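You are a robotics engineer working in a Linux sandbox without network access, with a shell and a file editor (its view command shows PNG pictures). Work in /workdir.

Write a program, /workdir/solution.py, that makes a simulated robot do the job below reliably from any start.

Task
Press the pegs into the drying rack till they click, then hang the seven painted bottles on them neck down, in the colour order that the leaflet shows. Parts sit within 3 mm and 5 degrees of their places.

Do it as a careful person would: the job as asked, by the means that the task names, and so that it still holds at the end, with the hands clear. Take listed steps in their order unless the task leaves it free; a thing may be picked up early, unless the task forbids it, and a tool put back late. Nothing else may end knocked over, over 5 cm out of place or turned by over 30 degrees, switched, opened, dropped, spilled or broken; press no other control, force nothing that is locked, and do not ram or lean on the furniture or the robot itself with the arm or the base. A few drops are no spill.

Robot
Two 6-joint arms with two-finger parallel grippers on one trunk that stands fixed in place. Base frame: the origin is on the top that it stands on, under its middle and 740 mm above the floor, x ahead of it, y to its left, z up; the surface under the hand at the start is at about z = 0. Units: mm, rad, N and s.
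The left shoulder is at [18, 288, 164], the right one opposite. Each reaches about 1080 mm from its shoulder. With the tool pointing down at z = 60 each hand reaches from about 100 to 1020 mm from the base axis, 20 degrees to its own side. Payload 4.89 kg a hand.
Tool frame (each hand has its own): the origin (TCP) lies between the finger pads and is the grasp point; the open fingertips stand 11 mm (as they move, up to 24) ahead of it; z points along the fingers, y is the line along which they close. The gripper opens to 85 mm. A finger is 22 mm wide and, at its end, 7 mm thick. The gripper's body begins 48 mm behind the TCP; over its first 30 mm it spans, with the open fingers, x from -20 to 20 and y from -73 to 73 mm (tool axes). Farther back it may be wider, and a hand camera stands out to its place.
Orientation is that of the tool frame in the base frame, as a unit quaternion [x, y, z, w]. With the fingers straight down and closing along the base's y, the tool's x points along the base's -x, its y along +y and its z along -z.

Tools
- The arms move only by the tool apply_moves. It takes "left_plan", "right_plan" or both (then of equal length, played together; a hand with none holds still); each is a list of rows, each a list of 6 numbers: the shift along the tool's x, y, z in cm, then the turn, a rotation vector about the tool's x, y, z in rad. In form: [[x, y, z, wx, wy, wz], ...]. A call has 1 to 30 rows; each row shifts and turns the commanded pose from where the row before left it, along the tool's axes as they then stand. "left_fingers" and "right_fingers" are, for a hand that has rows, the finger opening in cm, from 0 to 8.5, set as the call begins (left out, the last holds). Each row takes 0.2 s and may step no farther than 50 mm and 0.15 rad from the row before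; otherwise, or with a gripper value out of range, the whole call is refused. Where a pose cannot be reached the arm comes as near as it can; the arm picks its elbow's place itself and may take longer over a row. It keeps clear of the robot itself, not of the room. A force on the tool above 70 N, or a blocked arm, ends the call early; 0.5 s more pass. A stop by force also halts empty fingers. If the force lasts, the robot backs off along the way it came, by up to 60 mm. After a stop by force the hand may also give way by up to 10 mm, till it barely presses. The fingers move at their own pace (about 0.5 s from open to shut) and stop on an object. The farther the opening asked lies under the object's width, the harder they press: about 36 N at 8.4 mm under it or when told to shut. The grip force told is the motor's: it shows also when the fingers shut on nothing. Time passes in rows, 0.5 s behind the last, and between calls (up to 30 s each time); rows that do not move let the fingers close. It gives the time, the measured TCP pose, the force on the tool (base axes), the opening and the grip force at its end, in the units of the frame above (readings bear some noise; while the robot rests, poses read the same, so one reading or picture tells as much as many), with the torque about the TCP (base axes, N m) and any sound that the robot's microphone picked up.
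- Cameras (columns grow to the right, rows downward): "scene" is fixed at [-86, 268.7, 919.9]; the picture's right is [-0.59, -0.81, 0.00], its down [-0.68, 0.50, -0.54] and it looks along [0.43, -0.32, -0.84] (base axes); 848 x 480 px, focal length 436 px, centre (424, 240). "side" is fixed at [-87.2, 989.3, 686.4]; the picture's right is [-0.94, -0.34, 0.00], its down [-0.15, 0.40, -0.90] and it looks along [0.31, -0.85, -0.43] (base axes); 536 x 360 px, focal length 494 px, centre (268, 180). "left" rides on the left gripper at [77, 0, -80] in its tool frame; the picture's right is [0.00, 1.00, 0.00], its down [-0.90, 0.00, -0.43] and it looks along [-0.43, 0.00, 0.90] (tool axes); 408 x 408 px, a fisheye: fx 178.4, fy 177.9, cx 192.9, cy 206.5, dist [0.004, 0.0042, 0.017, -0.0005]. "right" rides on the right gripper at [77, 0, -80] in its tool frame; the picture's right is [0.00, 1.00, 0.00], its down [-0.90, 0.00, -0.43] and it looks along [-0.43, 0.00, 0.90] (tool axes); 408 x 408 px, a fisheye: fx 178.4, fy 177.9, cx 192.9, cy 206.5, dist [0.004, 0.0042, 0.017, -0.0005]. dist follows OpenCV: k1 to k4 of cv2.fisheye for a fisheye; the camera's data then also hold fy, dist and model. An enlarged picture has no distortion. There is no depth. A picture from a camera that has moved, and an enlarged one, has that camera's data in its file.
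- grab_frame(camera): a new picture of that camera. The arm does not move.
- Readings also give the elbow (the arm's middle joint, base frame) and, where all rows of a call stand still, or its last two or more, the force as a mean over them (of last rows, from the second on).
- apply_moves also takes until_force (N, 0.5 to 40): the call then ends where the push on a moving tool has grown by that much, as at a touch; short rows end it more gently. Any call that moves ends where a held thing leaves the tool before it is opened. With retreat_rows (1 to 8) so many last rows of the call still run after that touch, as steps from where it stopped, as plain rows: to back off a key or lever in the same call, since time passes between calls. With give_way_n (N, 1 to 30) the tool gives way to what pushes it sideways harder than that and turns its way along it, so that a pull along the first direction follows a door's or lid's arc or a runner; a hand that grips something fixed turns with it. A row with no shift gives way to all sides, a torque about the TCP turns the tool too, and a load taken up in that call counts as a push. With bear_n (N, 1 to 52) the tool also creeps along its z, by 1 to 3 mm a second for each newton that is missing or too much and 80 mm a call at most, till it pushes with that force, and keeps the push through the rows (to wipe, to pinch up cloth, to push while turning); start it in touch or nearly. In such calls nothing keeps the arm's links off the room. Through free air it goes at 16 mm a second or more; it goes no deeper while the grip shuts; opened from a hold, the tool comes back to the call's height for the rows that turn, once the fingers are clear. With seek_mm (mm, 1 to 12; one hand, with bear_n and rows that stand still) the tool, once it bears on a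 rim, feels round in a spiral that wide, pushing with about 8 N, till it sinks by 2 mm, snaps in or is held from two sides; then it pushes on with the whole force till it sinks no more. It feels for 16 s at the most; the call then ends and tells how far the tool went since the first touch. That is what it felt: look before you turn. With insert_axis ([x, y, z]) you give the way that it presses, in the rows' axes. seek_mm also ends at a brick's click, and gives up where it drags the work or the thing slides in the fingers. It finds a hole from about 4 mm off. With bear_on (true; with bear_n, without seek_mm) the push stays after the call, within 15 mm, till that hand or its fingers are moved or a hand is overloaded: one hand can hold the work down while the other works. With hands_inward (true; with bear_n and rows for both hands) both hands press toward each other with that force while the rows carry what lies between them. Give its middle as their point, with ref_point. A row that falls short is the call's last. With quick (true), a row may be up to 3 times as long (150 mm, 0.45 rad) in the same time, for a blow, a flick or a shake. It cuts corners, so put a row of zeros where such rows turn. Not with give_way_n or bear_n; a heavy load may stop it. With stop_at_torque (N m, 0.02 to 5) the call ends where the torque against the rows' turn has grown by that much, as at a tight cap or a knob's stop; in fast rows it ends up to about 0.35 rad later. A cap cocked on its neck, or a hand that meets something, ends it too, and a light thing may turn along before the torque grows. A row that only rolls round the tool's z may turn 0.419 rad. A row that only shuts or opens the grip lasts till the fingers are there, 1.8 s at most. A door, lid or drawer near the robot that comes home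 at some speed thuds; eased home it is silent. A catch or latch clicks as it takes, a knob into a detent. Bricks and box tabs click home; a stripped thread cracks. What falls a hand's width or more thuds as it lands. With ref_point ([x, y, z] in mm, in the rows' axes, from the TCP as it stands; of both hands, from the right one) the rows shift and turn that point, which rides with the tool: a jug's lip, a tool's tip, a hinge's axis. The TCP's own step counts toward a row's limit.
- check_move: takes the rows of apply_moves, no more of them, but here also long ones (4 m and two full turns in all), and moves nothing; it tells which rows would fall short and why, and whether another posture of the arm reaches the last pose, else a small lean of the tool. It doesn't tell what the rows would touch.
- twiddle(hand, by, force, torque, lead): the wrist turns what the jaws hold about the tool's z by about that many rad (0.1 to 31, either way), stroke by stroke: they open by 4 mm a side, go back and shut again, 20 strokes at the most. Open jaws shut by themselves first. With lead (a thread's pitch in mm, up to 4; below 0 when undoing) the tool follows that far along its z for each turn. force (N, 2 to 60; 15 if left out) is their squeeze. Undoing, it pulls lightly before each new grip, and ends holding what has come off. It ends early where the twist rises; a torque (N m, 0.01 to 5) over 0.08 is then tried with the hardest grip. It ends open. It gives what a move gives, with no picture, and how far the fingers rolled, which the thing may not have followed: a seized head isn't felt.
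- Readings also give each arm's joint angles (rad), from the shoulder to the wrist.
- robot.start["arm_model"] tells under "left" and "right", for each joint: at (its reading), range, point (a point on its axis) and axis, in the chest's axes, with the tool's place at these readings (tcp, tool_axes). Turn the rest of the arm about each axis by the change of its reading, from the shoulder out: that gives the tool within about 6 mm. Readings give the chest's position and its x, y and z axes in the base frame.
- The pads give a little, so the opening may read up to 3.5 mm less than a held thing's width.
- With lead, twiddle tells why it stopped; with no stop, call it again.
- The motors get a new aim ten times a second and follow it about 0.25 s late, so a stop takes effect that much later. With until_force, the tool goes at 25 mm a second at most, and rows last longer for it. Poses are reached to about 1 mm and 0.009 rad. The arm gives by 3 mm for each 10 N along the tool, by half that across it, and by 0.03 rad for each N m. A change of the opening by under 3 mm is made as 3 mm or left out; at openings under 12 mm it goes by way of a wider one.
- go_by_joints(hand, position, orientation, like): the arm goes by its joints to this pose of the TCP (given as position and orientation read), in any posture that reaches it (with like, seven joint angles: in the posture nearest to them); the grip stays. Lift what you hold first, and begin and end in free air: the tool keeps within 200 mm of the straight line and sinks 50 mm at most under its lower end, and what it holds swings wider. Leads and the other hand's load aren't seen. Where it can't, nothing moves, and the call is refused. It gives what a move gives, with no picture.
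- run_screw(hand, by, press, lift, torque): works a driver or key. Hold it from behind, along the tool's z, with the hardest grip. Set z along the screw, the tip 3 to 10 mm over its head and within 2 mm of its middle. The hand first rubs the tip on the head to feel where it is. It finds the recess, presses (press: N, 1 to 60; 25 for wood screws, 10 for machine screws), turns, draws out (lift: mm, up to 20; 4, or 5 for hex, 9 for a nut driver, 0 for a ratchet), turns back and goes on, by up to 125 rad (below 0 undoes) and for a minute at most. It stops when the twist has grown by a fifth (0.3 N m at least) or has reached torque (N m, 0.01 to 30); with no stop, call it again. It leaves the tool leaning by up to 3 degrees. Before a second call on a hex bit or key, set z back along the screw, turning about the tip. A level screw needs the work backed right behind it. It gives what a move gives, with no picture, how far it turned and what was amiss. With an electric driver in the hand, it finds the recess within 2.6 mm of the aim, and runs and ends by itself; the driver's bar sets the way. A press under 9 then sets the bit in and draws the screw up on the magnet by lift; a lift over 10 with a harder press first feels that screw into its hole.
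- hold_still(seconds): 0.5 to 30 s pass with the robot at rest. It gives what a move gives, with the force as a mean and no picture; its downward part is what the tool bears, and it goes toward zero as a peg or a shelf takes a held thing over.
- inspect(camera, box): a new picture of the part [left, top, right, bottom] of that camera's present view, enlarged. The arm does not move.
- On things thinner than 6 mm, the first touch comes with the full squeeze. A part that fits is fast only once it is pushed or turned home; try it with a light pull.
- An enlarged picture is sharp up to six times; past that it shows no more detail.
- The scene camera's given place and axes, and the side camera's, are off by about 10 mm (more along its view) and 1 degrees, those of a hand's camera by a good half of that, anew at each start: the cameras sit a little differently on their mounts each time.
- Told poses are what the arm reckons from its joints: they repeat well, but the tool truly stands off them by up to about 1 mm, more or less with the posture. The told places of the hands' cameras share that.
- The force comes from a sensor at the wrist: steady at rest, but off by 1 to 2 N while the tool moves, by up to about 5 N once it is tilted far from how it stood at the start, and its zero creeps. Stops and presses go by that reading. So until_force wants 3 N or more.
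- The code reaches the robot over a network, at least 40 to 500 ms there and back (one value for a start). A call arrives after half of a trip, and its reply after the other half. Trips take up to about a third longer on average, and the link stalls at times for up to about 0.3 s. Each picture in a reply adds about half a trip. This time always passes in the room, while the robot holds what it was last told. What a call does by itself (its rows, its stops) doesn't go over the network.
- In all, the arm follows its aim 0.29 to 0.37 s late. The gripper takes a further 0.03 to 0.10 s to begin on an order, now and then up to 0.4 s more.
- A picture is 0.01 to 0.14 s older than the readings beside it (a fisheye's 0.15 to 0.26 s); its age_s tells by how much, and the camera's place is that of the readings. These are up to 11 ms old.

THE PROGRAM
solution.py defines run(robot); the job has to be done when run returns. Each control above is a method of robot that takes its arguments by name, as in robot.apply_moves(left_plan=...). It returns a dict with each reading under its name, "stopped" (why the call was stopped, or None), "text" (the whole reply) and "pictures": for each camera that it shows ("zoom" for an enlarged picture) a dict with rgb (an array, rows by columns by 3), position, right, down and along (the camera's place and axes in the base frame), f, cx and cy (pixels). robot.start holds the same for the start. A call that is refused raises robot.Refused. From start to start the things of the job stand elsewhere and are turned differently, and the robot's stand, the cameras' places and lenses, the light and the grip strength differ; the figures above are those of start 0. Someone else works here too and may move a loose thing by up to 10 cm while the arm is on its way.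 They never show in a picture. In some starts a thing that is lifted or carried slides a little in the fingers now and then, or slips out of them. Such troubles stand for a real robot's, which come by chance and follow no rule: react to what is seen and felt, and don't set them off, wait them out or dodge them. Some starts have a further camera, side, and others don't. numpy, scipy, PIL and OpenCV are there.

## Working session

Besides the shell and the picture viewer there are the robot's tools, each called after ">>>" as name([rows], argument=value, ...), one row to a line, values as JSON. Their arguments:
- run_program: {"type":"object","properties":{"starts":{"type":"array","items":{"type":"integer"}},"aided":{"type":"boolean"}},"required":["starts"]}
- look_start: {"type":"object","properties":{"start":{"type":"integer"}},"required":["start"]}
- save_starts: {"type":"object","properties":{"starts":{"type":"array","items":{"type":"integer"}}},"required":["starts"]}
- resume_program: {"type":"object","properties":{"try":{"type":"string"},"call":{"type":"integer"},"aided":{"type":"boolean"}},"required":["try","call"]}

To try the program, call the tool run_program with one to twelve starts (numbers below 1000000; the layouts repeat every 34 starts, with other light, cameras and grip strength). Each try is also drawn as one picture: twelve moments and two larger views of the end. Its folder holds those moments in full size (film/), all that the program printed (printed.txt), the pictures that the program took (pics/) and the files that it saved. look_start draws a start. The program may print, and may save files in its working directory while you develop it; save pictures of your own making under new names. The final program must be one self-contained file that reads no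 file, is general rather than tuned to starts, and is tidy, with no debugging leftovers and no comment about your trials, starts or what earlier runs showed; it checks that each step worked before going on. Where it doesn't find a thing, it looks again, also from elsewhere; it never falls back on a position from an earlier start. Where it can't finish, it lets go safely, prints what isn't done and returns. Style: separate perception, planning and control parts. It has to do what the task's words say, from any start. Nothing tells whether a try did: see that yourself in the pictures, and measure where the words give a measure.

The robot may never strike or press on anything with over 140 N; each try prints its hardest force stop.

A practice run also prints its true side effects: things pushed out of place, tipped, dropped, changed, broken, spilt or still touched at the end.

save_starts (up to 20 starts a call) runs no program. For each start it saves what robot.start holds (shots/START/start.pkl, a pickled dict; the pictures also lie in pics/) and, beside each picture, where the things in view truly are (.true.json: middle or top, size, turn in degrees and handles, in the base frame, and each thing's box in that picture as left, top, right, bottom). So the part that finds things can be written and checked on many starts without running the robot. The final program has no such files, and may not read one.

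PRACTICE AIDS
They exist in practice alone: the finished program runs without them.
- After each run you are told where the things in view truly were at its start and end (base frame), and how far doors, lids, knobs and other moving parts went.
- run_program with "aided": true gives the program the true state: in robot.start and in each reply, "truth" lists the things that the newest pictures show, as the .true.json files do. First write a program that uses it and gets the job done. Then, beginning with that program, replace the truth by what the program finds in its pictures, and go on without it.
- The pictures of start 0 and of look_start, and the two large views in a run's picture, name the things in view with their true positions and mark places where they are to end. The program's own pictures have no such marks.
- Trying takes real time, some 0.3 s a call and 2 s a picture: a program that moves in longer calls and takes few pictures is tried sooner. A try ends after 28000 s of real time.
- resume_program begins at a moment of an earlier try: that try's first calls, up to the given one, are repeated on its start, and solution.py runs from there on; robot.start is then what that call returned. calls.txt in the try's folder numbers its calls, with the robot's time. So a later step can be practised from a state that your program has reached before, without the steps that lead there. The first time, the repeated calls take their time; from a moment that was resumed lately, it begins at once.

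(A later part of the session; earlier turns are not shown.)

```bash
cd /workdir; cat src/a_head.py src/b_parts.py src/c1_view.py
```

```text
"""Press the pegs into the drying rack and hang the painted bottles on them, neck down.

Units are mm, rad, N and s. A pose is a 4 x 4 matrix in the base frame.
"""
import itertools
from dataclasses import dataclass, field, replace

import cv2
import numpy as np
from scipy import ndimage, optimize
from scipy.spatial.transform import Rotation

X, Y, Z = np.eye(3)
HANDS = ("left", "right")


class Trouble(Exception):
    """A step did not work out."""


def unit(v):
    v = np.asarray(v, float)
    return v / np.maximum(np.linalg.norm(v, axis=-1, keepdims=True), 1e-12)


def dot(a, b):
    return np.sum(np.multiply(a, b), axis=-1)


def norm(v):
    return np.linalg.norm(v, axis=-1)


def heading(angle):
    """The level unit vector(s) at that angle from the base's x."""
    return np.stack([np.cos(angle), np.sin(angle), np.zeros_like(angle)], -1)


def pose_of(position, x, z):
    """Pose(s) from an origin, a z axis and an x axis that is made square to it."""
    position, x, z = np.broadcast_arrays(np.asarray(position, float), x, unit(z))
    x = unit(x - dot(x, z)[..., None] * z)
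    pose = np.zeros(z.shape[:-1] + (4, 4))
    pose[..., :3, :] = np.stack([x, np.cross(z, x), z, position], -1)
    pose[..., 3, 3] = 1
    return pose


def pose_from_vector(vector):
    """The pose with a shift vector[:3] and a rotation vector vector[3:6]."""
    pose = np.eye(4)
    pose[:3, :3] = Rotation.from_rotvec(vector[3:6]).as_matrix()
    pose[:3, 3] = vector[:3]
    return pose


def step_between(start, end):
    """Shift and rotation vector that lead from one pose to the other, in the first one's axes."""
    step = np.linalg.inv(start) @ end
    return np.r_[step[:3, 3], Rotation.from_matrix(step[:3, :3]).as_rotvec()]


def shifted(pose, shift):
    pose = np.array(pose)
    pose[..., :3, 3] += shift
    return pose


def place(pose, points):
    return np.asarray(points) @ pose[:3, :3].T + pose[:3, 3]


def across(axis):
    """Two unit vectors square to the axis and to each other; the first one is level."""
    first = X if abs(axis[2]) > 0.999 else np.cross(Z, axis)
    first = unit(first - dot(first, axis) * axis)
    return first, np.cross(axis, first)


def angle_between(a, b):
    return np.arccos(np.clip(dot(unit(a), unit(b)), -1, 1))


# ======================================================================================
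# The things of the job
# ======================================================================================

@dataclass(frozen=True)
class Shape:
    """A body of revolution, given as (height, radius) from its foot up."""

    name: str
    profile: tuple
    bore: float = 0.0

    @property
    def length(self):
        return self.profile[-1][0]

    @property
    def radius(self):
        return max(radius for _, radius in self.profile)

    def radius_at(self, height):
        return np.interp(height, *zip(*self.profile))


CORDIAL = Shape("cordial bottle", ((0, 21), (1, 23), (4, 24), (72, 24), (78, 23.4), (84, 21.2), (90, 18), (96, 15),
                                   (102, 12.6), (108, 11.5), (124, 11.5), (126, 12), (129, 12), (130, 11.2)), 9)
MINI = Shape("mini bottle", ((0, 17), (1, 19), (4, 20), (53, 20), (58, 19.5), (63, 18), (68, 15.6), (73, 13.2),
                             (78, 11.8), (82, 11.5), (94, 11.5), (96, 12), (99, 12), (100, 11.2)), 9)
LONG_PEG = Shape("long peg", ((0, 3.5), (1.5, 5), (163.5, 5), (165, 3.5)))
SHORT_PEG = Shape("short peg", ((0, 3.5), (1.5, 5), (133.5, 5), (135, 3.5)))
BOTTLES = (CORDIAL, MINI)
PEGS = (LONG_PEG, SHORT_PEG)

RACK_SIZE = np.array([140.0, 300.0, 28.0])
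HOLE_RADIUS, HOLE_DEPTH = 5.5, 20.0
# The places in the rack's frame (x toward the row of three), each row from the left, with what belongs there.
HOLES = np.array([[36, y, 0] for y in (70, 0, -70)] + [[-36, y, 0] for y in (105, 35, -35, -105)], float)
PEG_FOR = (LONG_PEG,) * 3 + (SHORT_PEG,) * 4
BOTTLE_FOR = (CORDIAL,) * 3 + (MINI,) * 4
BOARD_TOP = 9.0
HOLDER_TOP, HOLDER_FLOOR, HOLDER_WIDTH = 44.0, 12.0, 32.0


@dataclass(eq=False)
class Part:
    """A peg or a bottle: the middle of its foot, and the way from there to its other end."""

    shape: Shape
    foot: np.ndarray
    axis: np.ndarray
    colour: str = ""

    def point(self, height):
        return self.foot + np.multiply.outer(height, self.axis)

    @property
    def middle(self):
        return self.point(self.shape.length / 2)

    @property
    def end(self):
        return self.point(self.shape.length)

    @property
    def lying(self):
        return abs(self.axis[2]) < 0.7

    def moved(self, pose):
        return replace(self, foot=place(pose, self.foot), axis=pose[:3, :3] @ self.axis)

    def reversed(self):
        return replace(self, foot=self.end, axis=-self.axis)

    def __str__(self):
        return f"{self.colour} {self.shape.name}".strip()


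# ======================================================================================
# Perception: pictures and their geometry
# ======================================================================================

class View:
    """A picture with its camera's geometry. A hand camera's told pose is corrected by fixes[camera]."""

    def __init__(self, picture, camera, fixes, balls):
        self.camera, self.fixes, self.balls = camera, fixes, balls
        self.rgb = np.asarray(picture["rgb"])
        self.told = np.eye(4)
        self.told[:3] = np.array([picture[key] for key in ("right", "down", "along", "position")]).T
        self.told[:3, :3] = Rotation.from_matrix(self.told[:3, :3]).as_matrix()
        self.focal = np.array([picture["f"], picture.get("fy", picture["f"])], float)
        self.centre = np.array([picture["cx"], picture["cy"]], float)
        self.dist = np.array(picture["dist"], float) if picture.get("model") == "fisheye" else None
        self.size = np.array(self.rgb.shape[1::-1])

    @property
    def pose(self):
        return self.told @ self.fixes[self.camera] if self.camera in self.fixes else self.told

    @property
    def eye(self):
        return self.pose[:3, 3]

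    def bent(self, angle):
        return angle * np.polyval(np.r_[self.dist[::-1], 1], angle ** 2)

    def project(self, points, pose=None):
        pose = self.pose if pose is None else pose
        local = (np.asarray(points) - pose[:3, 3]) @ pose[:3, :3]
        if self.dist is None:
            return self.centre + self.focal * local[..., :2] / np.maximum(local[..., 2:], 1e-3)
        aside = np.maximum(norm(local[..., :2]), 1e-9)
        return self.centre + self.focal * local[..., :2] * (self.bent(np.arctan2(aside, local[..., 2])) / aside)[..., None]

    def rays(self, pixels):
        flat = (np.asarray(pixels, float) - self.centre) / self.focal
        if self.dist is not None:
            aside, angles = np.maximum(norm(flat), 1e-9), np.linspace(0, 1.5, 300)
            flat = flat * (np.tan(np.interp(aside, self.bent(angles), angles)) / aside)[..., None]
        return unit(np.concatenate([flat, np.ones_like(flat[..., :1])], -1)) @ self.pose[:3, :3].T

    def on_level(self, pixels, height):
        """Where the rays through these pixels meet the level plane at that height."""
        rays = self.rays(pixels)
        return self.eye + rays * ((height - self.eye[2]) / np.minimum(rays[..., 2:], -1e-3))

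    def scale(self, point):
        """Pixels per mm at that point."""
        return self.focal[0] / norm(np.asarray(point) - self.eye)

    def holds(self, pixels, border=2):
        inside = ((pixels >= border) & (pixels <= self.size - 1 - border)).all(-1)
        return inside if self.dist is None else inside & (norm(pixels - self.centre) < 0.49 * self.size[0])


def sample(image, pixels):
    """The image's values at an array of pixel positions."""
    flat = np.asarray(pixels, np.float32).reshape(-1, 2)
    padded = np.zeros((-(-len(flat) // 1024) * 1024, 2), np.float32)
    padded[:len(flat)] = np.clip(flat, -1, 1e4)
    values = cv2.remap(image, padded.reshape(-1, 1024, 2), None, cv2.INTER_LINEAR, borderMode=cv2.BORDER_REPLICATE)
    return values.reshape((-1,) + image.shape[2:])[:len(flat)].reshape(np.shape(pixels)[:-1] + image.shape[2:])


def hidden(eye, points, balls):
    """Whether one of the balls (x, y, z, radius) lies on the line from the eye to each point."""
    lines, offsets = np.asarray(points) - eye, balls[:, :3] - eye
    keep = norm(offsets) > balls[:, 3] + 12
    offsets, radius = offsets[keep], balls[keep, 3]
    along = unit(lines) @ offsets.T
    return ((along > 0) & (along < norm(lines)[..., None]) & (dot(offsets, offsets) - along ** 2 < radius ** 2)).any(-1)
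```

```bash
cd /workdir; cat src/d_plan.py
```

```text
# ======================================================================================
# Planning: the arms' kinematics and bulk, the room, and ways through it
# ======================================================================================

class Arm:
    """Kinematics of one arm. A joint vector holds its six moving joints; arrays of them work too."""

    MOVING = [0, 1, 3, 4, 5, 6]

    def __init__(self, model, chest):
        points, axes = np.array(model["point"]), np.array(model["axis"])
        self.base = points[0] + chest
        self.sense = np.sign(axes[0][2])
        self.limits = np.array(model["range"])[self.MOVING]
        inward = self.sense * axes[1]
        self.offsets = (points[[1, 3, 5]] - points[0]) @ inward
        self.least_pan = -np.pi
        self.upper = norm(np.cross(points[3] - points[1], inward))
        self.fore = norm(np.cross(points[4] - points[3], inward))
        self.wrist = abs(dot(points[6] - points[5], axes[5]))
        self.hand = abs(dot(model["tcp"] - points[5], axes[6]))

    def skeleton(self, q):
        """The shoulder's axis, the elbow and wrist in the arm's plane, the wrist link's way, and the tool's pose."""
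        q = np.asarray(q, float)
        ahead = heading(self.sense * q[..., 0])
        inward = self.sense * np.cross(Z, ahead)

        def leaning(angle):
            return np.sin(angle)[..., None] * ahead + np.cos(angle)[..., None] * Z

        pitch = q[..., 1] + q[..., 2] - q[..., 3]
        elbow = self.base + self.upper * leaning(q[..., 1])
        wrist = elbow + self.fore * leaning(q[..., 1] + q[..., 2])
        link = leaning(pitch + np.pi / 2)
        z = -leaning(pitch) * np.sin(q[..., 4:5]) + inward * np.cos(q[..., 4:5])
        x = -link * np.cos(q[..., 5:6]) - self.sense * np.cross(z, link) * np.sin(q[..., 5:6])
        tcp = wrist + self.offsets[2] * inward + self.wrist * link + self.hand * z
        return inward, elbow, wrist, link, pose_of(tcp, x, z)

    def pose(self, q):
        return self.skeleton(q)[-1]

    def joints(self, pose):
        """The elbow-up joint angles for a pose of the tool, with NaN where it is out of reach."""
        x, z = pose[..., :3, 0], pose[..., :3, 2]
        centre = pose[..., :3, 3] - self.hand * z - self.base
        with np.errstate(invalid="ignore"):
            pan = np.arctan2(centre[..., 1], centre[..., 0])
            pan = pan - self.sense * np.arcsin(self.offsets[2] / norm(centre[..., :2]))
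            ahead = heading(pan)
            bend = np.arccos(np.clip(self.sense * dot(z, np.cross(Z, ahead)), -1, 1))
            pitch = np.arctan2(-dot(z, ahead), -z[..., 2])
            link = np.cos(pitch)[..., None] * ahead - np.sin(pitch)[..., None] * Z
            wrist = centre - self.wrist * link
            out, up = dot(wrist, ahead), wrist[..., 2]
            elbow = np.arccos((out ** 2 + up ** 2 - self.upper ** 2 - self.fore ** 2) / (2 * self.upper * self.fore))
            lift = np.arctan2(out, up) - np.arctan2(self.fore * np.sin(elbow), self.upper + self.fore * np.cos(elbow))
            roll = np.arctan2(-self.sense * dot(x, np.cross(z, link)), -dot(x, link))
            q = np.stack([self.sense * pan, lift, elbow, lift + elbow - pitch, bend, roll], -1)
            middle = self.limits.mean(1)
            return (q - middle + np.pi) % (2 * np.pi) - np.pi + middle

    def ease(self, q):
        """How far (rad, roughly) a posture is from joint limits and singular postures; below 0 it is of no use."""
        q = np.asarray(q, float)
        out = (self.upper * np.sin(q[..., 1]) + self.fore * np.sin(q[..., 1] + q[..., 2])
               + self.wrist * np.cos(q[..., 1] + q[..., 2] - q[..., 3]))
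        limits = np.minimum(q - self.limits[:, 0], self.limits[:, 1] - q).min(-1) - 0.06
        worst = np.min([limits, q[..., 2] - 0.3, q[..., 4] - 0.3, np.pi - 0.3 - q[..., 4], (out - 90) / 150], 0)
        return np.where(q[..., 0] >= self.least_pan, np.nan_to_num(worst, nan=-1.0), -1.0)


MOUNT, UPPER, FORE, WRIST, BODY, FINGER, LOAD = range(7)


def fingertip_reach(gap):
    """How far the fingertips stand ahead of the TCP at that opening."""
    return min(24.0, np.sqrt(57.2 ** 2 - (gap / 2 - 4.5) ** 2) - 32)


def hand_balls(gap, load=None):
    """Balls (x, y, z, radius, group) in the tool's frame that stand for the gripper and what it holds."""
    tip, half = fingertip_reach(gap), gap / 2
    balls = [(0, 0, z, 42, BODY) for z in (-125, -155, -185, -215, -245, -268)]
    balls += [(84, 0, -102, 21, BODY), (55, 0, -117, 11, BODY), (-42, 0, -99, 21, BODY), (-42, 0, -116, 21, BODY)]
    for side in (-1, 1):
        balls += [(0, side * 11, -68, 21, BODY), (0, side * 22, -88, 25, BODY)]
        knuckle, heel = np.array([half + 20, tip - 56]), np.array([54 + gap / 9, -64 - gap / 4])
        for share in (0, 0.5, 1):
            y, z = knuckle + share * (heel - knuckle)
            balls += [(x, side * y, z, 13, BODY) for x in (-8, 8)]
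        balls += [(x, side * (half + 7), tip - 47, 9, BODY) for x in (-7, 7)]
        balls += [(x, side * (half + 3.5), tip - 3.5, 3.6, FINGER) for x in (-7.5, 0, 7.5)]
        balls += [(x, side * (half + 6.5), tip - back, 6.6, FINGER) for x in (-5, 5) for back in (12, 22, 32)]
    if load is not None:
        for height in np.linspace(6, load.shape.length - 6, 9):
            balls.append((*load.point(height), max(load.shape.radius_at(height) + 1, 8), LOAD))
    return np.array(balls, float)


class Bulk:
    """One arm with its hand as a set of balls."""

    FOOT = 4

    def __init__(self, arm, gap, load=None):
        self.arm, self.hand = arm, hand_balls(gap, load)
        shoulder, elbow, wrist = arm.offsets
        # Each row: share of the upper arm, of the forearm, mm inward, along the wrist link, up, ahead, radius, group.
        links = [(0, 0, 0, 0, up, 0, radius, MOUNT) for up, radius in ((-150, 78), (-100, 63), (-50, 63), (5, 66))]
        links += [(0, 0, inward, 0, 0, 0, 62, MOUNT) for inward in np.linspace(50, shoulder + 12, 5)]
        links += [(0, 0, shoulder + 45, 0, -36 * np.cos(turn), 36 * np.sin(turn), 25, MOUNT)
                  for turn in np.linspace(-1.6, 1.6, 5)]
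        links += [(share, 0, shoulder, 0, 0, 0, 58 if share < 0.2 else 51, UPPER) for share in np.linspace(0.1, 0.9, 9)]
        links += [(1, 0, inward, 0, 0, 0, 65, UPPER) for inward in np.linspace(elbow + 15, shoulder + 15, 4)]
        links += [(1, share, elbow, 0, 0, 0, 56 if share < 0.2 else 44, FORE) for share in np.linspace(0.1, 0.9, 9)]
        links += [(1, 1, inward, 0, 0, 0, 46, FORE) for inward in np.linspace(elbow - 20, wrist - 45, 4)]
        links += [(1, 1, wrist, along, 0, 0, 46, WRIST) for along in (-22, 15, 52)]
        self.links = np.array(links, float)
        self.radius = np.r_[self.links[:, 6], self.hand[:, 3]]
        self.group = np.r_[self.links[:, 7], self.hand[:, 4]].astype(int)

    def centres(self, q):
        """The balls' middles, as an array of postures by balls by 3."""
        inward, elbow, wrist, link, pose = self.arm.skeleton(np.atleast_2d(q))
        ways = np.stack([elbow - self.arm.base, wrist - elbow, inward, link, np.broadcast_to(Z, link.shape),
                         self.arm.sense * np.cross(inward, Z)], 1)
        hand = self.hand[:, :3] @ pose[:, :3, :3].transpose(0, 2, 1) + pose[:, None, :3, 3]
        return np.concatenate([self.arm.base + self.links[:, :6] @ ways, hand], 1)

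    def balls(self, q):
        """The balls (x, y, z, radius, group) in one posture."""
        return np.c_[self.centres(q)[0], self.radius, self.group]


def ball_gaps(centres, radius, others, other_radius):
    """For each ball of the first set, the gap to the nearest ball of the second."""
    squares = dot(centres, centres)[..., None] + dot(others, others)[..., None, :]
    squares = squares - 2 * centres @ np.swapaxes(others, -1, -2)
    return (np.sqrt(np.maximum(squares, 0)) - other_radius).min(-1) - radius


def corner_distance(excess):
    """Signed distance to a box-like solid, from how far a point lies beyond each pair of its faces."""
    return norm(np.maximum(excess, 0)) + np.minimum(excess.max(-1), 0)


def box_distance(points, pose, half):
    return corner_distance(np.abs((points - pose[:3, 3]) @ pose[:3, :3]) - half)


def part_distance(points, part):
    offset = points - part.foot
    height = offset @ part.axis
    aside = np.sqrt(np.maximum(dot(offset, offset) - height ** 2, 0)) - part.shape.radius_at(height)
    return corner_distance(np.stack([aside, np.abs(height - part.shape.length / 2) - part.shape.length / 2], -1))


TRUNK = np.array([(0, 0, 25, 55), (0, 0, 75, 55), (35, 0, 105, 42), (-60, 0, 105, 52)]
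                 + [(-0.31 * up, 0, 110 + up, 30) for up in range(0, 800, 35)], float)
CLUTTER_TOP = 105.0


@dataclass
class Room:
    """What an arm has to keep off besides the table: parts, boxes (pose, half size) and the other arm's balls."""

    parts: list
    boxes: list
    other: np.ndarray = None

    def without(self, *parts):
        return replace(self, parts=[part for part in self.parts if part not in parts])

    def distance(self, points):
        distance = points[..., 2].copy()
        for pose, half in self.boxes:
            distance = np.minimum(distance, box_distance(points, pose, half))
        for part in self.parts:
            near = norm(points - part.middle) < 200
            distance[near] = np.minimum(distance[near], part_distance(points[near], part))
        return distance


# The room that each group of balls is to have around it: in passing, and on the straight last stretch to a part.
PASSING = np.array([5.0, 25, 25, 25, 22, 22, 20])
WORKING = np.array([4.0, 12, 12, 12, 4, 0.5, -1e3])


def ball_slack(bulk, centres, room, margins, target=None):
    """How many mm each ball has to spare beyond its margin; below 0 it is too near to something.

    The target is a part that the fingers may touch, but not the rest of the hand."""
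    radius, group = bulk.radius, bulk.group
    spare = room.distance(centres) - radius - margins[group]
    spare[:, group == MOUNT] = 1e3
    shoulder = np.flatnonzero(group == MOUNT)[Bulk.FOOT:]
    spare[:, shoulder] = Room(room.parts, []).distance(centres[:, shoulder]) - radius[shoulder] - margins[MOUNT]

    def limit(chosen, gaps):
        spare[:, chosen] = np.minimum(spare[:, chosen], gaps)

    def keep_apart(chosen, others, other_radius):
        limit(chosen, ball_gaps(centres[:, chosen], radius[chosen], others, other_radius))

    high = (group > MOUNT) & (group < BODY) if margins is WORKING else group > MOUNT
    limit(high, centres[:, high, 2] - radius[high] - CLUTTER_TOP)
    if target is not None:
        body = group == BODY
        limit(body, part_distance(centres[:, body], target) - radius[body] + 1)
    inner, fore = group <= UPPER, group == FORE
    keep_apart(group >= WRIST, centres[:, inner], radius[inner] + 10)
    keep_apart((group >= BODY) & (radius < 40), centres[:, fore], radius[fore] + 10)
    keep_apart(group > MOUNT, TRUNK[:, :3], TRUNK[:, 3] + 12)
    if room.other is not None:
        of_links = room.other[:, 4] < BODY
        keep_apart((group > MOUNT) & (group < BODY), room.other[:, :3], room.other[:, 3] + 35)
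        keep_apart((group >= BODY) & (margins[group] > 0), room.other[:, :3],
                   room.other[:, 3] + np.where(of_links, 35, margins[BODY] + 2))
    return spare


def slack(bulk, q, room, margins, target=None):
    """For each posture, the least that any ball has to spare; a posture of no use gets far less than 0."""
    q = np.atleast_2d(q)
    usable = bulk.arm.ease(q) >= 0
    spare = np.full(len(q), -1e3)
    if usable.any():
        spare[usable] = ball_slack(bulk, bulk.centres(q[usable]), room, margins, target).min(1)
    return spare


JOINT_REACH = np.array([700.0, 700, 550, 380, 330, 130])


def travel(a, b):
    """Roughly how far, in mm, the hand moves between two postures."""
    return norm((np.asarray(b) - a) * JOINT_REACH)


def find_way(bulk, start, goal, room, singular_too=False):
    """Postures from start to goal such that the straight joint moves between them are free, or None."""
    arm, random = bulk.arm, np.random.default_rng(0)
    end_centres = bulk.centres([start, goal])
    end_lack = np.minimum(ball_slack(bulk, end_centres, room, PASSING) - 1, 0)
    least_ease = -np.inf if singular_too else min(arm.ease(start), arm.ease(goal), 0) - 0.01

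    def free(a, b):
        q = np.linspace(a, b, int(travel(a, b) / 25) + 2)
        if arm.ease(q).min() < least_ease:
            return False
        for offset in range(min(3, len(q))):
            centres = bulk.centres(q[offset::3])
            # A ball that is tight for room at an end of the way may stay so while it is near that end.
            nearness = np.clip(2 - norm(centres[:, None] - end_centres) / 70, 0, 1)
            if (ball_slack(bulk, centres, room, PASSING) < (end_lack * nearness).min(1)).any():
                return False
        return True

    def shortened(way):
        for _ in range(2):
            dense = np.concatenate([np.linspace(a, b, 4)[:-1] for a, b in zip(way, way[1:])] + [way[-1:]])
            way, at = [dense[0]], 0
            while at < len(dense) - 1:
                at = next(i for i in range(len(dense) - 1, at, -1) if i == at + 1 or free(dense[at], dense[i]))
                way.append(dense[at])
            way = way[::-1]
        return way

    if free(start, goal):
        return [start, goal]
    trees = [[np.array(start)]], [[np.array(goal)]]
    for attempt in range(500):
        grown, other = trees[attempt % 2], trees[1 - attempt % 2]
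        sample = start + random.random() * (goal - start) + random.normal(0, 0.25 + attempt / 500, 6)
        sample = np.clip(sample, arm.limits[:, 0] + 0.1, arm.limits[:, 1] - 0.1)
        branch = min(grown, key=lambda way: travel(way[-1], sample))
        sample = branch[-1] + (sample - branch[-1]) * min(1, 400 / travel(branch[-1], sample))
        if free(branch[-1], sample):
            grown.append(branch + [sample])
            meeting = min(other, key=lambda way: travel(way[-1], sample))
            if free(sample, meeting[-1]):
                way = grown[-1] + meeting[::-1]
                return shortened(way[::-1] if attempt % 2 else way)
    return None


def parking_postures(roll):
    """Postures with the hand high up and pointing down, in which an arm may wait."""
    return np.array([(pan, lift, elbow, lift + elbow, np.pi / 2, roll) for pan in (-0.9, -0.5, -0.2, 0.05, 0.5, 1.0)
                     for lift, elbow in ((-0.3, 1.65), (-0.3, 1.2))])


def sight_poses(mount, target, distances, leans, bearings=8, rolls=12):
    """Tool poses whose camera has the target a little above its picture's middle, clear of the fingers.

    A lean is the angle between the line of sight and straight down."""
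    sights = np.array([(distance, lean, bearing, roll) for distance in distances for lean in leans
                       for bearing in np.arange(bearings if lean else 1) * 2 * np.pi / bearings
                       for roll in np.arange(rolls) * 2 * np.pi / rolls])
    distance, lean, bearing, roll = sights.T
    line = np.sin(lean)[:, None] * heading(bearing) - np.cos(lean)[:, None] * Z
    cameras = pose_of(target - distance[:, None] * line, heading(roll), line)
    return cameras @ pose_from_vector([0, 0, 0, -0.2, 0, 0]) @ np.linalg.inv(mount), line
```

```bash
cd /workdir; cat src/e_control.py src/f_mover.py
```

```text
# ======================================================================================
# Control: moves, grips and pictures
# ======================================================================================

class Dropped(Trouble):
    """What a hand held has left it."""


def other_hand(hand):
    return HANDS[1 - HANDS.index(hand)]


def eased_shares(length):
    """Shares of a move that is so many full rows long, reached row by row with a soft start and end."""
    count = 1
    while True:
        index = np.arange(count)
        speed = np.minimum(np.minimum(0.35 * (index + 1), 0.09 * (count - index) ** 1.7), 1)
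        if speed.sum() >= length:
            return np.cumsum(speed) / speed.sum()
        count += 1


class Rig:
    """The robot's controls in terms of poses and postures, with the newest readings."""

    ROW_SHIFT, ROW_TURN, ROW_JOINT, MOST_ROWS = 44.0, 0.135, 0.16, 30

    def __init__(self, robot):
        self.robot, self.state = robot, robot.start
        chest = np.array(self.state["chest position"])
        self.arms = {hand: Arm(self.state["arm_model"][hand], chest) for hand in HANDS}
        self.aim = {hand: self.pose(hand) for hand in HANDS}
        self.load = {hand: None for hand in HANDS}
        self.fixes = {hand: np.eye(4) for hand in HANDS}
        self.lens = {hand: View(self.state["pictures"][hand], hand, {}, None) for hand in HANDS}
        self.told_mount = {hand: np.linalg.inv(self.pose(hand)) @ self.lens[hand].told for hand in HANDS}

    def pose(self, hand):
        pose = np.eye(4)
        pose[:3, :3] = Rotation.from_quat(self.state[hand + "_orientation"]).as_matrix()
        pose[:3, 3] = self.state[hand + "_position"]
        return pose

    def joints(self, hand):
        return np.array(self.state[hand + "_joint angles"])[Arm.MOVING]

    def gap(self, hand):
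        return self.state[hand + "_finger_gap"]

    def force(self, hand):
        return np.array(self.state.get(hand + "_mean force", self.state[hand + "_wrist_force"]))

    def mount(self, hand):
        """The pose of the hand's camera in its tool frame."""
        return self.told_mount[hand] @ self.fixes[hand]

    def bulk(self, hand):
        return Bulk(self.arms[hand], np.clip(self.gap(hand), 0, 85), self.load[hand])

    def balls(self, hand):
        return self.bulk(hand).balls(self.joints(hand))

    def rows(self, hand, poses):
        poses = [self.aim[hand]] + list(poses)
        return [(step_between(a, b) * [0.1, 0.1, 0.1, 1, 1, 1]).tolist() for a, b in zip(poses, poses[1:])]

    def play(self, hand, poses, gap=None, **options):
        """One call through these poses. Returns why it stopped early, or None."""
        if gap is not None:
            options[hand + "_fingers"] = float(np.clip(gap, 0, 85)) / 10
        self.state = self.robot.apply_moves(**{hand + "_plan": self.rows(hand, poses)}, **options)
        stopped = self.state["stopped"]
        free_run = not stopped and not {"bear_n", "give_way_n"} & set(options)
        self.aim[hand] = poses[-1] if free_run else self.pose(hand)
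        return stopped

    def run_along(self, hand, pose_at, length, rest, gap=None, **options):
        """Play a move, given as a function of its share done, that is so many full rows long."""
        pieces = int(length / (self.MOST_ROWS - 8 - rest)) + 1
        for piece in range(pieces):
            poses = [pose_at((piece + share) / pieces) for share in eased_shares(length / pieces)]
            stopped = self.play(hand, poses + poses[-1:] * (rest if piece == pieces - 1 else 0), gap, **options)
            if stopped:
                return stopped
        return None

    def follow(self, hand, way, gap=None, pace=1.0):
        """Go through these postures. Returns why it stopped early, or None."""
        arm = self.arms[hand]
        dense = np.concatenate([np.linspace(a, b, 40)[1:] for a, b in zip(way, way[1:])])
        dense = np.r_[[way[0]], dense]
        poses = arm.pose(dense)
        turns = Rotation.from_matrix(poses[:-1, :3, :3].transpose(0, 2, 1) @ poses[1:, :3, :3]).magnitude()
        effort = np.max([norm(np.diff(poses[:, :3, 3], axis=0)) / self.ROW_SHIFT, turns / self.ROW_TURN,
                         np.abs(np.diff(dense, axis=0)).max(1) / self.ROW_JOINT], 0) / pace + 1e-9
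        done = np.r_[0, np.cumsum(effort)]

        def pose_at(share):
            return arm.pose([np.interp(share * done[-1], done, joint) for joint in dense.T])

        return self.run_along(hand, pose_at, done[-1], 1, gap)

    def slide(self, hand, goal, speed=120.0, gap=None, rest=1, **options):
        """Go straight to a pose, at most so many mm a second. Returns why it stopped early, or None."""
        start = self.aim[hand]
        step = step_between(start, goal)
        length = max(norm(step[:3]) / min(0.2 * speed, self.ROW_SHIFT), norm(step[3:]) / (0.7 * self.ROW_TURN))
        return self.run_along(hand, lambda share: start @ pose_from_vector(share * step), length, rest, gap, **options)

    def feel(self, hand, goal, force, step=4.0):
        """Go slowly and straight toward a pose till the push has grown by that force. Returns why it stopped, or None."""
        start = self.aim[hand]
        way = step_between(start, goal)
        count = int(np.clip(np.ceil(norm(way[:3]) / step), 1, self.MOST_ROWS))
        return self.play(hand, [start @ pose_from_vector(way * (i + 1) / count) for i in range(count)], until_force=force)

    def set_gap(self, hand, gap):
        self.play(hand, [self.aim[hand]] * 3, gap)
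        return self.gap(hand)

    def swing(self, hand, q):
        """Go to a posture by the joints, which may pass singular postures."""
        pose = self.arms[hand].pose(q)
        self.state = self.robot.go_by_joints(hand=hand, position=pose[:3, 3].tolist(), like=np.insert(q, 2, 0).tolist(),
                                             orientation=Rotation.from_matrix(pose[:3, :3]).as_quat().tolist())
        self.aim[hand] = self.pose(hand)

    def view_of(self, picture, camera):
        balls = np.concatenate([self.balls(hand)[:, :4] for hand in HANDS] + [TRUNK])
        return View(picture, camera, self.fixes, balls)

    def picture(self, camera):
        return self.view_of(self.robot.grab_frame(camera=camera)["pictures"][camera], camera)

    def close_up(self, hand, points, border=10.0):
        """An enlarged picture by a hand's camera that holds these points and so many mm around them."""
        lens, camera = self.lens[hand], self.pose(hand) @ self.mount(hand)
        points = np.atleast_2d(points)
        pixels = lens.project(points, camera)
        pad = (border * lens.focal[0] / norm(points - camera[:3, 3]))[:, None]
        low, high = (pixels - pad).min(0), (pixels + pad).max(0)
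        middle, half = np.clip((low + high) / 2, 50, lens.size - 50), np.clip((high - low) / 2, 22, 125)
        box = np.r_[np.maximum(middle - half, 0), np.minimum(middle + half, lens.size)].round().astype(int).tolist()
        return self.view_of(self.robot.inspect(camera=hand, box=box)["pictures"]["zoom"], hand)


class Mover:
    """Takes the arms through the room, one at a time; the other one makes way where it has to."""

    def __init__(self, rig, furnish):
        self.rig, self.furnish = rig, furnish

    def room(self, hand=None):
        """The room as it is known now; for a hand, with the other arm where it stands."""
        return replace(self.furnish(), other=hand and self.rig.balls(other_hand(hand)))

    def check(self, hand, stopped):
        if self.rig.load[hand] is not None and self.rig.gap(hand) < 4:
            raise Dropped(f"the {self.rig.load[hand]} has left the {hand} hand")
        if stopped:
            raise Trouble(stopped)

    def travel(self, hand, goal, gap=None):
        """Go to a posture if there is a free way, and tell whether there was."""
        rig = self.rig
        if travel(rig.joints(hand), goal) < 3:
            return True
        way = find_way(rig.bulk(hand), rig.joints(hand), goal, self.room(hand))
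        if way is None:
            return False
        self.check(hand, rig.follow(hand, way, gap, pace=1.0 if rig.load[hand] is None else 0.8))
        miss = step_between(rig.pose(hand), rig.aim[hand])
        if norm(miss[:3]) > 6 or norm(miss[3:]) > 0.04:
            rig.aim[hand] = rig.pose(hand)
            raise Trouble(f"the {hand} arm fell short of its goal")
        return True

    def make_way(self, hand, postures, anyway=False):
        """Park the other arm if it stands in the way of this one's postures."""
        rig, other = self.rig, other_hand(hand)
        centres, bulk = rig.bulk(hand).centres(postures), rig.bulk(other)
        swept = np.c_[centres.reshape(-1, 3), np.tile(rig.bulk(hand).radius, len(centres))]

        def apart(q):
            return ball_gaps(bulk.centres(q)[:, bulk.group > MOUNT], bulk.radius[bulk.group > MOUNT],
                             swept[:, :3], swept[:, 3]).min(1)

        if apart(rig.joints(other))[0] > 45 and not anyway:
            return
        places = parking_postures(np.clip(rig.joints(other)[5], -2, 2))
        places = places[slack(bulk, places, self.room(other), PASSING) >= 0]
        for q in sorted(places, key=lambda q: travel(rig.joints(other), q) - 12 * min(apart(q)[0], 110)):
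            if self.travel(other, q):
                return

    def go(self, hand, goal, later=(), gap=None):
        """Go to a posture; the other arm also makes way for the later postures."""
        rig = self.rig
        passed = [*np.linspace(rig.joints(hand), goal, 6)[2:], *later]
        for anyway in (False, True):
            self.make_way(hand, passed, anyway)
            if self.travel(hand, goal, gap):
                return
        raise Trouble(f"there is no free way for the {hand} arm")

    def rise(self, hand, height):
        """Lift the hand straight up to that height, or as near to it as the arm reaches."""
        rig = self.rig
        start = rig.aim[hand]
        poses = [shifted(start, up * Z) for up in np.linspace(height - start[2, 3], 0, 8, endpoint=False) if up > 0]
        for pose in poses:
            if rig.arms[hand].ease(rig.arms[hand].joints(pose)) >= 0:
                return self.check(hand, rig.slide(hand, pose, 200, rest=0))

    def unfold(self, hand):
        """Bring an arm that stands in a posture of another kind into the elbow-up one."""
        rig = self.rig
        for goal in parking_postures(0.0)[[7, 9, 11]]:
            if rig.arms[hand].ease(rig.joints(hand)) >= 0:
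                return
            way = find_way(rig.bulk(hand), rig.joints(hand), goal, self.room(hand), singular_too=True) or []
            try:
                for a, b in zip(way, way[1:]):
                    for q in np.linspace(a, b, int(travel(a, b) / 350) + 2)[1:]:
                        rig.swing(hand, q)
            except rig.robot.Refused:
                continue

    def look_from(self, hands, target, distances, leans, merit=None):
        """Aim the camera of one of these hands at the target, from where the merit of the sight less the way there
        is highest. The merit is a function of the tool poses and the lines of sight. Returns the hand."""
        rig, options = self.rig, []
        for hand in hands:
            poses, lines = sight_poses(rig.mount(hand), target, distances, leans)
            q = rig.arms[hand].joints(poses)
            worth = -travel(rig.joints(hand), q) + (0 if merit is None else merit(poses, lines))
            worth += 400 * np.minimum(rig.arms[hand].ease(q), 0.25)
            options += [(worth[i], hand, q[i]) for i in np.flatnonzero((rig.arms[hand].ease(q) >= 0) & np.isfinite(worth))]
        room, bulks, failures = self.room(), {hand: rig.bulk(hand) for hand in hands}, 0
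        for _, hand, q in sorted(options, key=lambda option: -option[0]):
            balls = bulks[hand].balls(q)
            eye = (rig.arms[hand].pose(q) @ rig.mount(hand))[:3, 3]
            if slack(bulks[hand], q, room, PASSING)[0] < 0 or hidden(eye, target, balls[balls[:, 4] < BODY]):
                continue
            try:
                self.go(hand, q)
                return hand
            except Dropped:
                raise
            except Trouble:
                failures += 1
                if failures > 2:
                    break
        raise Trouble("no camera gets a sight of the place")
```

```bash
cd /workdir; cat w/collect.py w/data.py w/truth.py w/mont.py w/fake.py w/t1.py w/cal0.py w/cal1.py; cat shots/0/*.true.json | head -c 5000; ls shots/0 shots/0/pics
```

```text
import pickle,time
def run(robot):
    rig=Rig(robot); log=[]
    unknown=[(pose_of([450,0,0],X,Z),np.array([310,2000,180])),(pose_of([640,0,0],X,Z),np.array([150,2000,270])),(pose_of([1170,0,0],X,Z),np.array([500,2000,2000]))]
    mv=Mover(rig,lambda:Room([],unknown))
    def keep(tag,v,extra=None):
        log.append(dict(tag=tag,camera=v.camera,rgb=v.rgb,told=v.told,focal=v.focal,centre=v.centre,dist=v.dist,balls=v.balls.astype(np.float32),tcp=rig.pose(v.camera),extra=extra)); print(tag,v.camera,rig.state['time'],np.round(v.eye),round(v.focal[0]))
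    truth=robot.start['truth']
    for h in HANDS: rig.arms[h].least_pan=min(rig.joints(h)[0],0)-0.02
    try:
        for h in HANDS:
            if rig.arms[h].ease(rig.joints(h))>=0: mv.rise(h,380)
        for h in HANDS: mv.unfold(h)
        print('unfolded',rig.state['time'],rig.joints('right'))
        for h,y in (('left',350),('left',50),('right',-600),('right',-300)):
            T=np.array([330,y,0.])
            mv.look_from([h],T,(480,560),(0,0.3,0.55),lambda p,l:3000*-l[:,2])
            keep('wide',rig.picture(h)); keep('zoom',rig.close_up(h,T+[[-170,-170,0],[170,-170,0],[170,170,0],[-170,170,0]]))
        pegs=[t for t in truth if 'peg' in t['name']]
        P=np.array([t['centre'] for t in pegs]); 
        rack=np.array([280 if P[:,0].mean()>430 else 230,round((P[:,1].max()-126+340-15)/50)*50+15,28.]); print('rack',rack)
        for h in HANDS:
            seen=[]
            for k in range(6):
                def merit(p,l):
                    if not seen: return 0*l[:,2]
                    d=np.min([Rotation.from_matrix(s[:3,:3].T@p[:,:3,:3]).magnitude() for s in seen],0)
                    dl=np.min([angle_between(l,s) for s in seenl],0)
                    return 1200*np.minimum(d,1.3)+1500*np.minimum(dl,0.6)
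                if k==0: seenl=[]
                mv.look_from([h],rack,(290,380),(0,0.4,0.7),merit)
                seen.append(rig.pose(h)); v=rig.close_up(h,rack+HOLES,22); seenl.append(unit(rack-v.eye)); keep('cal',v)
                keep('wide2',rig.picture(h))
        T=rack+[280,-140,30]
        h=mv.look_from(HANDS,T,(330,400),(0.4,0.7),lambda p,l:2500*l[:,0]-1000*np.abs(l[:,1])); keep('leaflet',rig.close_up(h,T,170)); keep('wide2',rig.picture(h))
        M=P.mean(0)
        for sgn in (1,-1):
            h=mv.look_from(HANDS,M,(330,400),(0.4,0.7),lambda p,l:2500*l@unit([0.5,sgn,0])); keep('pegs',rig.close_up(h,np.r_[P+[0,0,80],P-[0,0,50]],15)); keep('wide2',rig.picture(h))
        for t in [t for t in truth if t['name'] in('mini bottle','cordial bottle')]:
            c=np.array(t['centre'],float)
            try: h=mv.look_from(HANDS,c,(300,380),(0.3,0.55))
            except Trouble as e: print('NO',e); continue
            keep('bottle',rig.close_up(h,c,85),t)
    finally:
        pickle.dump(dict(log=log,truth=truth),open('log.pkl','wb'))
import pickle,numpy as np
def load(M,path,fixes=None):
    d=pickle.load(open(path,'rb')); fixes={h:np.eye(4) for h in M.HANDS} if fixes is None else fixes; out=[]
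    for l in d['log']:
        p=dict(rgb=l['rgb'],right=l['told'][:3,0],down=l['told'][:3,1],along=l['told'][:3,2],position=l['told'][:3,3],f=l['focal'][0],fy=l['focal'][1],cx=l['centre'][0],cy=l['centre'][1])
        if l['dist'] is not None: p.update(model='fisheye',dist=l['dist'])
        v=M.View(p,l['camera'],fixes,l['balls'].astype(float)); v.tag=l['tag']; v.extra=l.get('extra'); v.tcp=l.get('tcp'); out.append(v)
    return out,d,fixes
import json,pickle
def things(s):
    th={}
    for c in ['scene','side','left','right']:
        try: t=json.load(open(f'/workdir/shots/{s}/pics/000_{c}.true.json'))['things']
        except: continue
        for x in t: th[(x['name'],tuple(x['centre']))]=x
    return list(th.values())
def start(s): return pickle.load(open(f'/workdir/shots/{s}/start.pkl','rb'))
import numpy as np
def part_of(M,t):
    sh={s.name:s for s in M.BOTTLES+M.PEGS}.get(t['name'])
    if sh is None: return None
    c=np.array(t['centre'],float); y=np.radians(t['yaw']); ti=np.radians(t['tilt'])
    a=np.array([np.sin(y)*np.sin(ti),-np.cos(y)*np.sin(ti),np.cos(ti)])
    return M.Part(sh,c-a*sh.length/2,a)
import sys,cv2,numpy as np
def mont(files,out,cols,scale=1.0,labels=None):
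    ims=[cv2.imread(f) if isinstance(f,str) else f for f in files]
    h=max(i.shape[0] for i in ims); w=max(i.shape[1] for i in ims)
    rows=(len(ims)+cols-1)//cols
    M=np.zeros((rows*h,cols*w,3),np.uint8)
    for k,i in enumerate(ims):
        i=i.copy()
        if labels: cv2.putText(i,str(labels[k]),(5,20),0,0.7,(0,255,255),2)
        M[k//cols*h:k//cols*h+i.shape[0],k%cols*w:k%cols*w+i.shape[1]]=i
    if scale!=1: M=cv2.resize(M,None,fx=scale,fy=scale,interpolation=cv2.INTER_AREA if scale<1 else cv2.INTER_CUBIC)
    cv2.imwrite(out,M)
"""kinematic stand-in for the robot, to try planning offline"""
import sys,copy; sys.path.insert(0,'/workdir/w')
import numpy as np
from truth import start,things
class Fake:
    class Refused(Exception): pass
    def __init__(s,n,M):
        s.M=M; s.start=start(n); s.start['truth']=things(n); s.st={k:v for k,v in s.start.items() if k not in('pictures',)}
        s.arms={h:M.Arm(s.start['arm_model'][h],np.array(s.start['chest position'])) for h in M.HANDS}; s.calls=0
        s.T={h:s.arms[h].pose(np.array(s.st[h+'_joint angles'])[M.Arm.MOVING]) for h in M.HANDS}
        s.mount={h:np.linalg.inv(s.T[h])@M.View(s.start['pictures'][h],h,{},None).told for h in M.HANDS}
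    def setq(s,h,q):
        s.T[h]=T=s.arms[h].pose(q); s.st[h+'_joint angles']=list(np.insert(q,2,0)); s.st[h+'_position']=list(T[:3,3]); s.st[h+'_orientation']=list(s.M.Rotation.from_matrix(T[:3,:3]).as_quat())
    def apply_moves(s,**k):
        s.calls+=1
        for h in s.M.HANDS:
            if h+'_plan' in k:
                rows=k[h+'_plan']; assert 1<=len(rows)<=30,len(rows); T=s.T[h]
                for r in rows:
                    r=np.array(r); assert np.linalg.norm(r[:3])<=5 and np.linalg.norm(r[3:])<=0.15,r
                    T=T@s.M.pose_from_vector(r*[10,10,10,1,1,1])
                if np.abs(rows).max()>1e-9: s.setq(h,s.arms[h].joints(T))
                s.st['time']+=0.2*len(rows)+0.7
                if h+'_fingers' in k: s.st[h+'_finger_gap']=k[h+'_fingers']*10
        return dict(s.st)
    def go_by_joints(s,hand,position,orientation,like):
        s.setq(hand,np.array(like)[s.M.Arm.MOVING]); s.st['time']+=1.5; return dict(s.st)
    def pic(s,h):
        p=dict(s.start['pictures'][h]); C=s.T[h]@s.mount[h]; p['right'],p['down'],p['along'],p['position']=C[:3].T; return p
    def grab_frame(s,camera): return dict(pictures={camera:s.pic(camera)})
    def inspect(s,camera,box): return dict(pictures={'zoom':s.pic(camera)})
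import sys,time,io,contextlib; sys.path[:0]=['/workdir','/workdir/w']
import solution as M
from fake import Fake
for n in map(int,sys.argv[1:]):
    t=time.time(); f=Fake(n,M); o=io.StringIO()
    try:
        with contextlib.redirect_stdout(o): M.run(f)
    except M.Trouble as e: print(o.getvalue()[-300:],'TROUBLE',e)
    print(n,round(f.st['time']),f.calls,round(time.time()-t,1),o.getvalue().count('NO'))
    if n==14: print(o.getvalue())
import sys,pickle; sys.path.insert(0,'w')
from lib0 import *; from cam import *; from mont import *
L=pickle.load(open('runs/006_start12/log.pkl','rb'))
def campose(c):
    C=np.eye(4); C[:3,:]=np.array([c['right'],c['down'],c['along'],c['position']]).T; return C
def withpose(c,C):
    c=dict(c); c['right'],c['down'],c['along'],c['position']=C[:3,:].T; return c
H=np.array([[244,315+y,28] for y in(-105,-35,35,105)]+[[316,315+y,28] for y in (-70,0,70)],float)
obs=[]
for l in L:
    if l['tag']!='cal': continue
    c=l['pic']; g=cv2.cvtColor(c['rgb'],cv2.COLOR_RGB2GRAY).astype(np.float32)
    bg=cv2.morphologyEx(g,cv2.MORPH_CLOSE,np.ones((41,41)))
    d=1-g/bg; lab,n=ndimage.label(d>0.3)
    cm=np.array(ndimage.center_of_mass(d>0.3,lab,range(1,n+1)))[:,::-1]; ar=ndimage.sum(d>0.3,lab,range(1,n+1))
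    for i,p in enumerate(proj(c,H)):
        k=np.argmin(norm(cm-p)); dist=norm(H[i]-c['position'])
        if norm(cm[k]-p)<15*c['f']/dist and 12<p.min() and p.max()<396 and 0.4<ar[k]/(95*(c['f']/dist)**2)<2.5: obs.append((c,i,cm[k],ar[k]))
    print(np.round(step_between(tcp(l['state'],'left'),campose(c)),3),c['f'])
def res(p,off):
    D=pose_from_vector(p[:6]); Hh=H+np.c_[p[6:20].reshape(7,2),np.full(7,p[20])]
    return np.concatenate([(proj(withpose(c,campose(c)@D),Hh[i])[0]-u-off)*norm(H[i]-c['position'])/c['f'] for c,i,u,a in obs])
for off in (0,0.5):
    r=optimize.least_squares(res,np.zeros(21),args=(off,),loss='soft_l1',f_scale=0.3)
    print(len(obs),np.round(r.x[:6],4),np.std(r.fun),np.abs(r.fun).max()); print(np.round(H[:,:2]+r.x[6:20].reshape(7,2),2).tolist(),28+r.x[20])
D=pose_from_vector(r.x[:6])
def grid(im,s,step=10):
    im=im.copy(); o=im.copy()
    for i in range(0,im.shape[1],step*s): cv2.line(o,(i,0),(i,im.shape[0]),(0,255,0) if i%(50*s) else (0,0,255),1)
    for i in range(0,im.shape[0],step*s): cv2.line(o,(0,i),(im.shape[1],i),(0,255,0) if i%(50*s) else (0,0,255),1)
    return cv2.addWeighted(im,0.7,o,0.3,0)
S=[l for l in L if l['tag']=='side']; ims=[]
for l,P in zip(S,([386,105,9],[219,88,9])):
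    c=withpose(l['pic'],campose(l['pic'])@D); v=unit((np.array(P)-c['position'])*[1,1,0]); u=np.cross(Z,v)
    ims.append(grid(plane(c,P-u*50+Z*150,u/6,-Z/6,600,960),6))
mont(ims,'w/a.png',2)
ims=[]
for l in L:
    if l['tag'] in('grip 0 50',) or l['tag'].startswith('grip 1.5'):
        c=l['pic']; c=dict(c,rgb=(255*(c['rgb']/255.)**0.6).astype(np.uint8)); T=tcp(l['state'],'left')
        u=T[:3,0] if 'grip 0' in l['tag'] else T[:3,1]
        ims.append(grid(plane(c,T[:3,3]-u*100+T[:3,2]*50,u/2,-T[:3,2]/2,400,500),2))
mont(ims,'w/b.png',5,0.98)
exec(open('w/cal0.py').read().split('def res')[0].replace("print(np.round(step","(np.round(step"))
cal=[l for l in L if l['tag']=='cal']
M0=np.linalg.inv(tcp(L[-1]['state'],'left'))@campose(L[-1]['pic'])
tc={id(l['pic']):tcp(l['state'],'left') for l in cal}
def res(p,mode,usef):
    D=pose_from_vector(p[:6]); Hh=H+np.c_[p[6:20].reshape(7,2),np.full(7,p[20])]
    out=[]
    for c,i,u,a in obs:
        C=campose(c) if mode==0 else tc[id(c)]@M0
        cc=withpose(c,C@D); cc['f']=c['f']*(1+usef*p[21])
        out.append((proj(cc,Hh[i])[0]-u)*norm(H[i]-c['position'])/c['f'])
    return np.concatenate(out)
for mode in (0,1):
  for usef in (0,1):
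    r=optimize.least_squares(res,np.zeros(22),args=(mode,usef),loss='soft_l1',f_scale=0.3)
    print(mode,usef,np.round(r.x[:6],4),round(r.x[21],4),np.std(r.fun),np.abs(r.fun).max()); print(np.round(H[:,:2]+r.x[6:20].reshape(7,2),1).tolist(),28+r.x[20])
    if usef==0:
        e=r.fun.reshape(-1,2); ids=np.array([id(o[0]) for o in obs])
        for l in cal: print('   ',np.round(e[ids==id(l['pic'])].mean(0),2),np.round(e[ids==id(l['pic'])].std(0),2),l['pic']['age_s'],l['state']['left_position'])
for l in L:
    if l['cam']=='left': print(l['tag'],np.round(step_between(tcp(l['state'],'left')@M0,campose(l['pic'])),3))
shots/0:
pics
start.pkl

shots/0/pics:
000_left.json
000_left.png
000_left.true.json
000_right.json
000_right.png
000_right.true.json
000_scene.json
000_scene.png
000_scene.true.json
000_side.json
000_side.png
000_side.true.jsoncat: 'shots/0/*.true.json': No such file or directory
```

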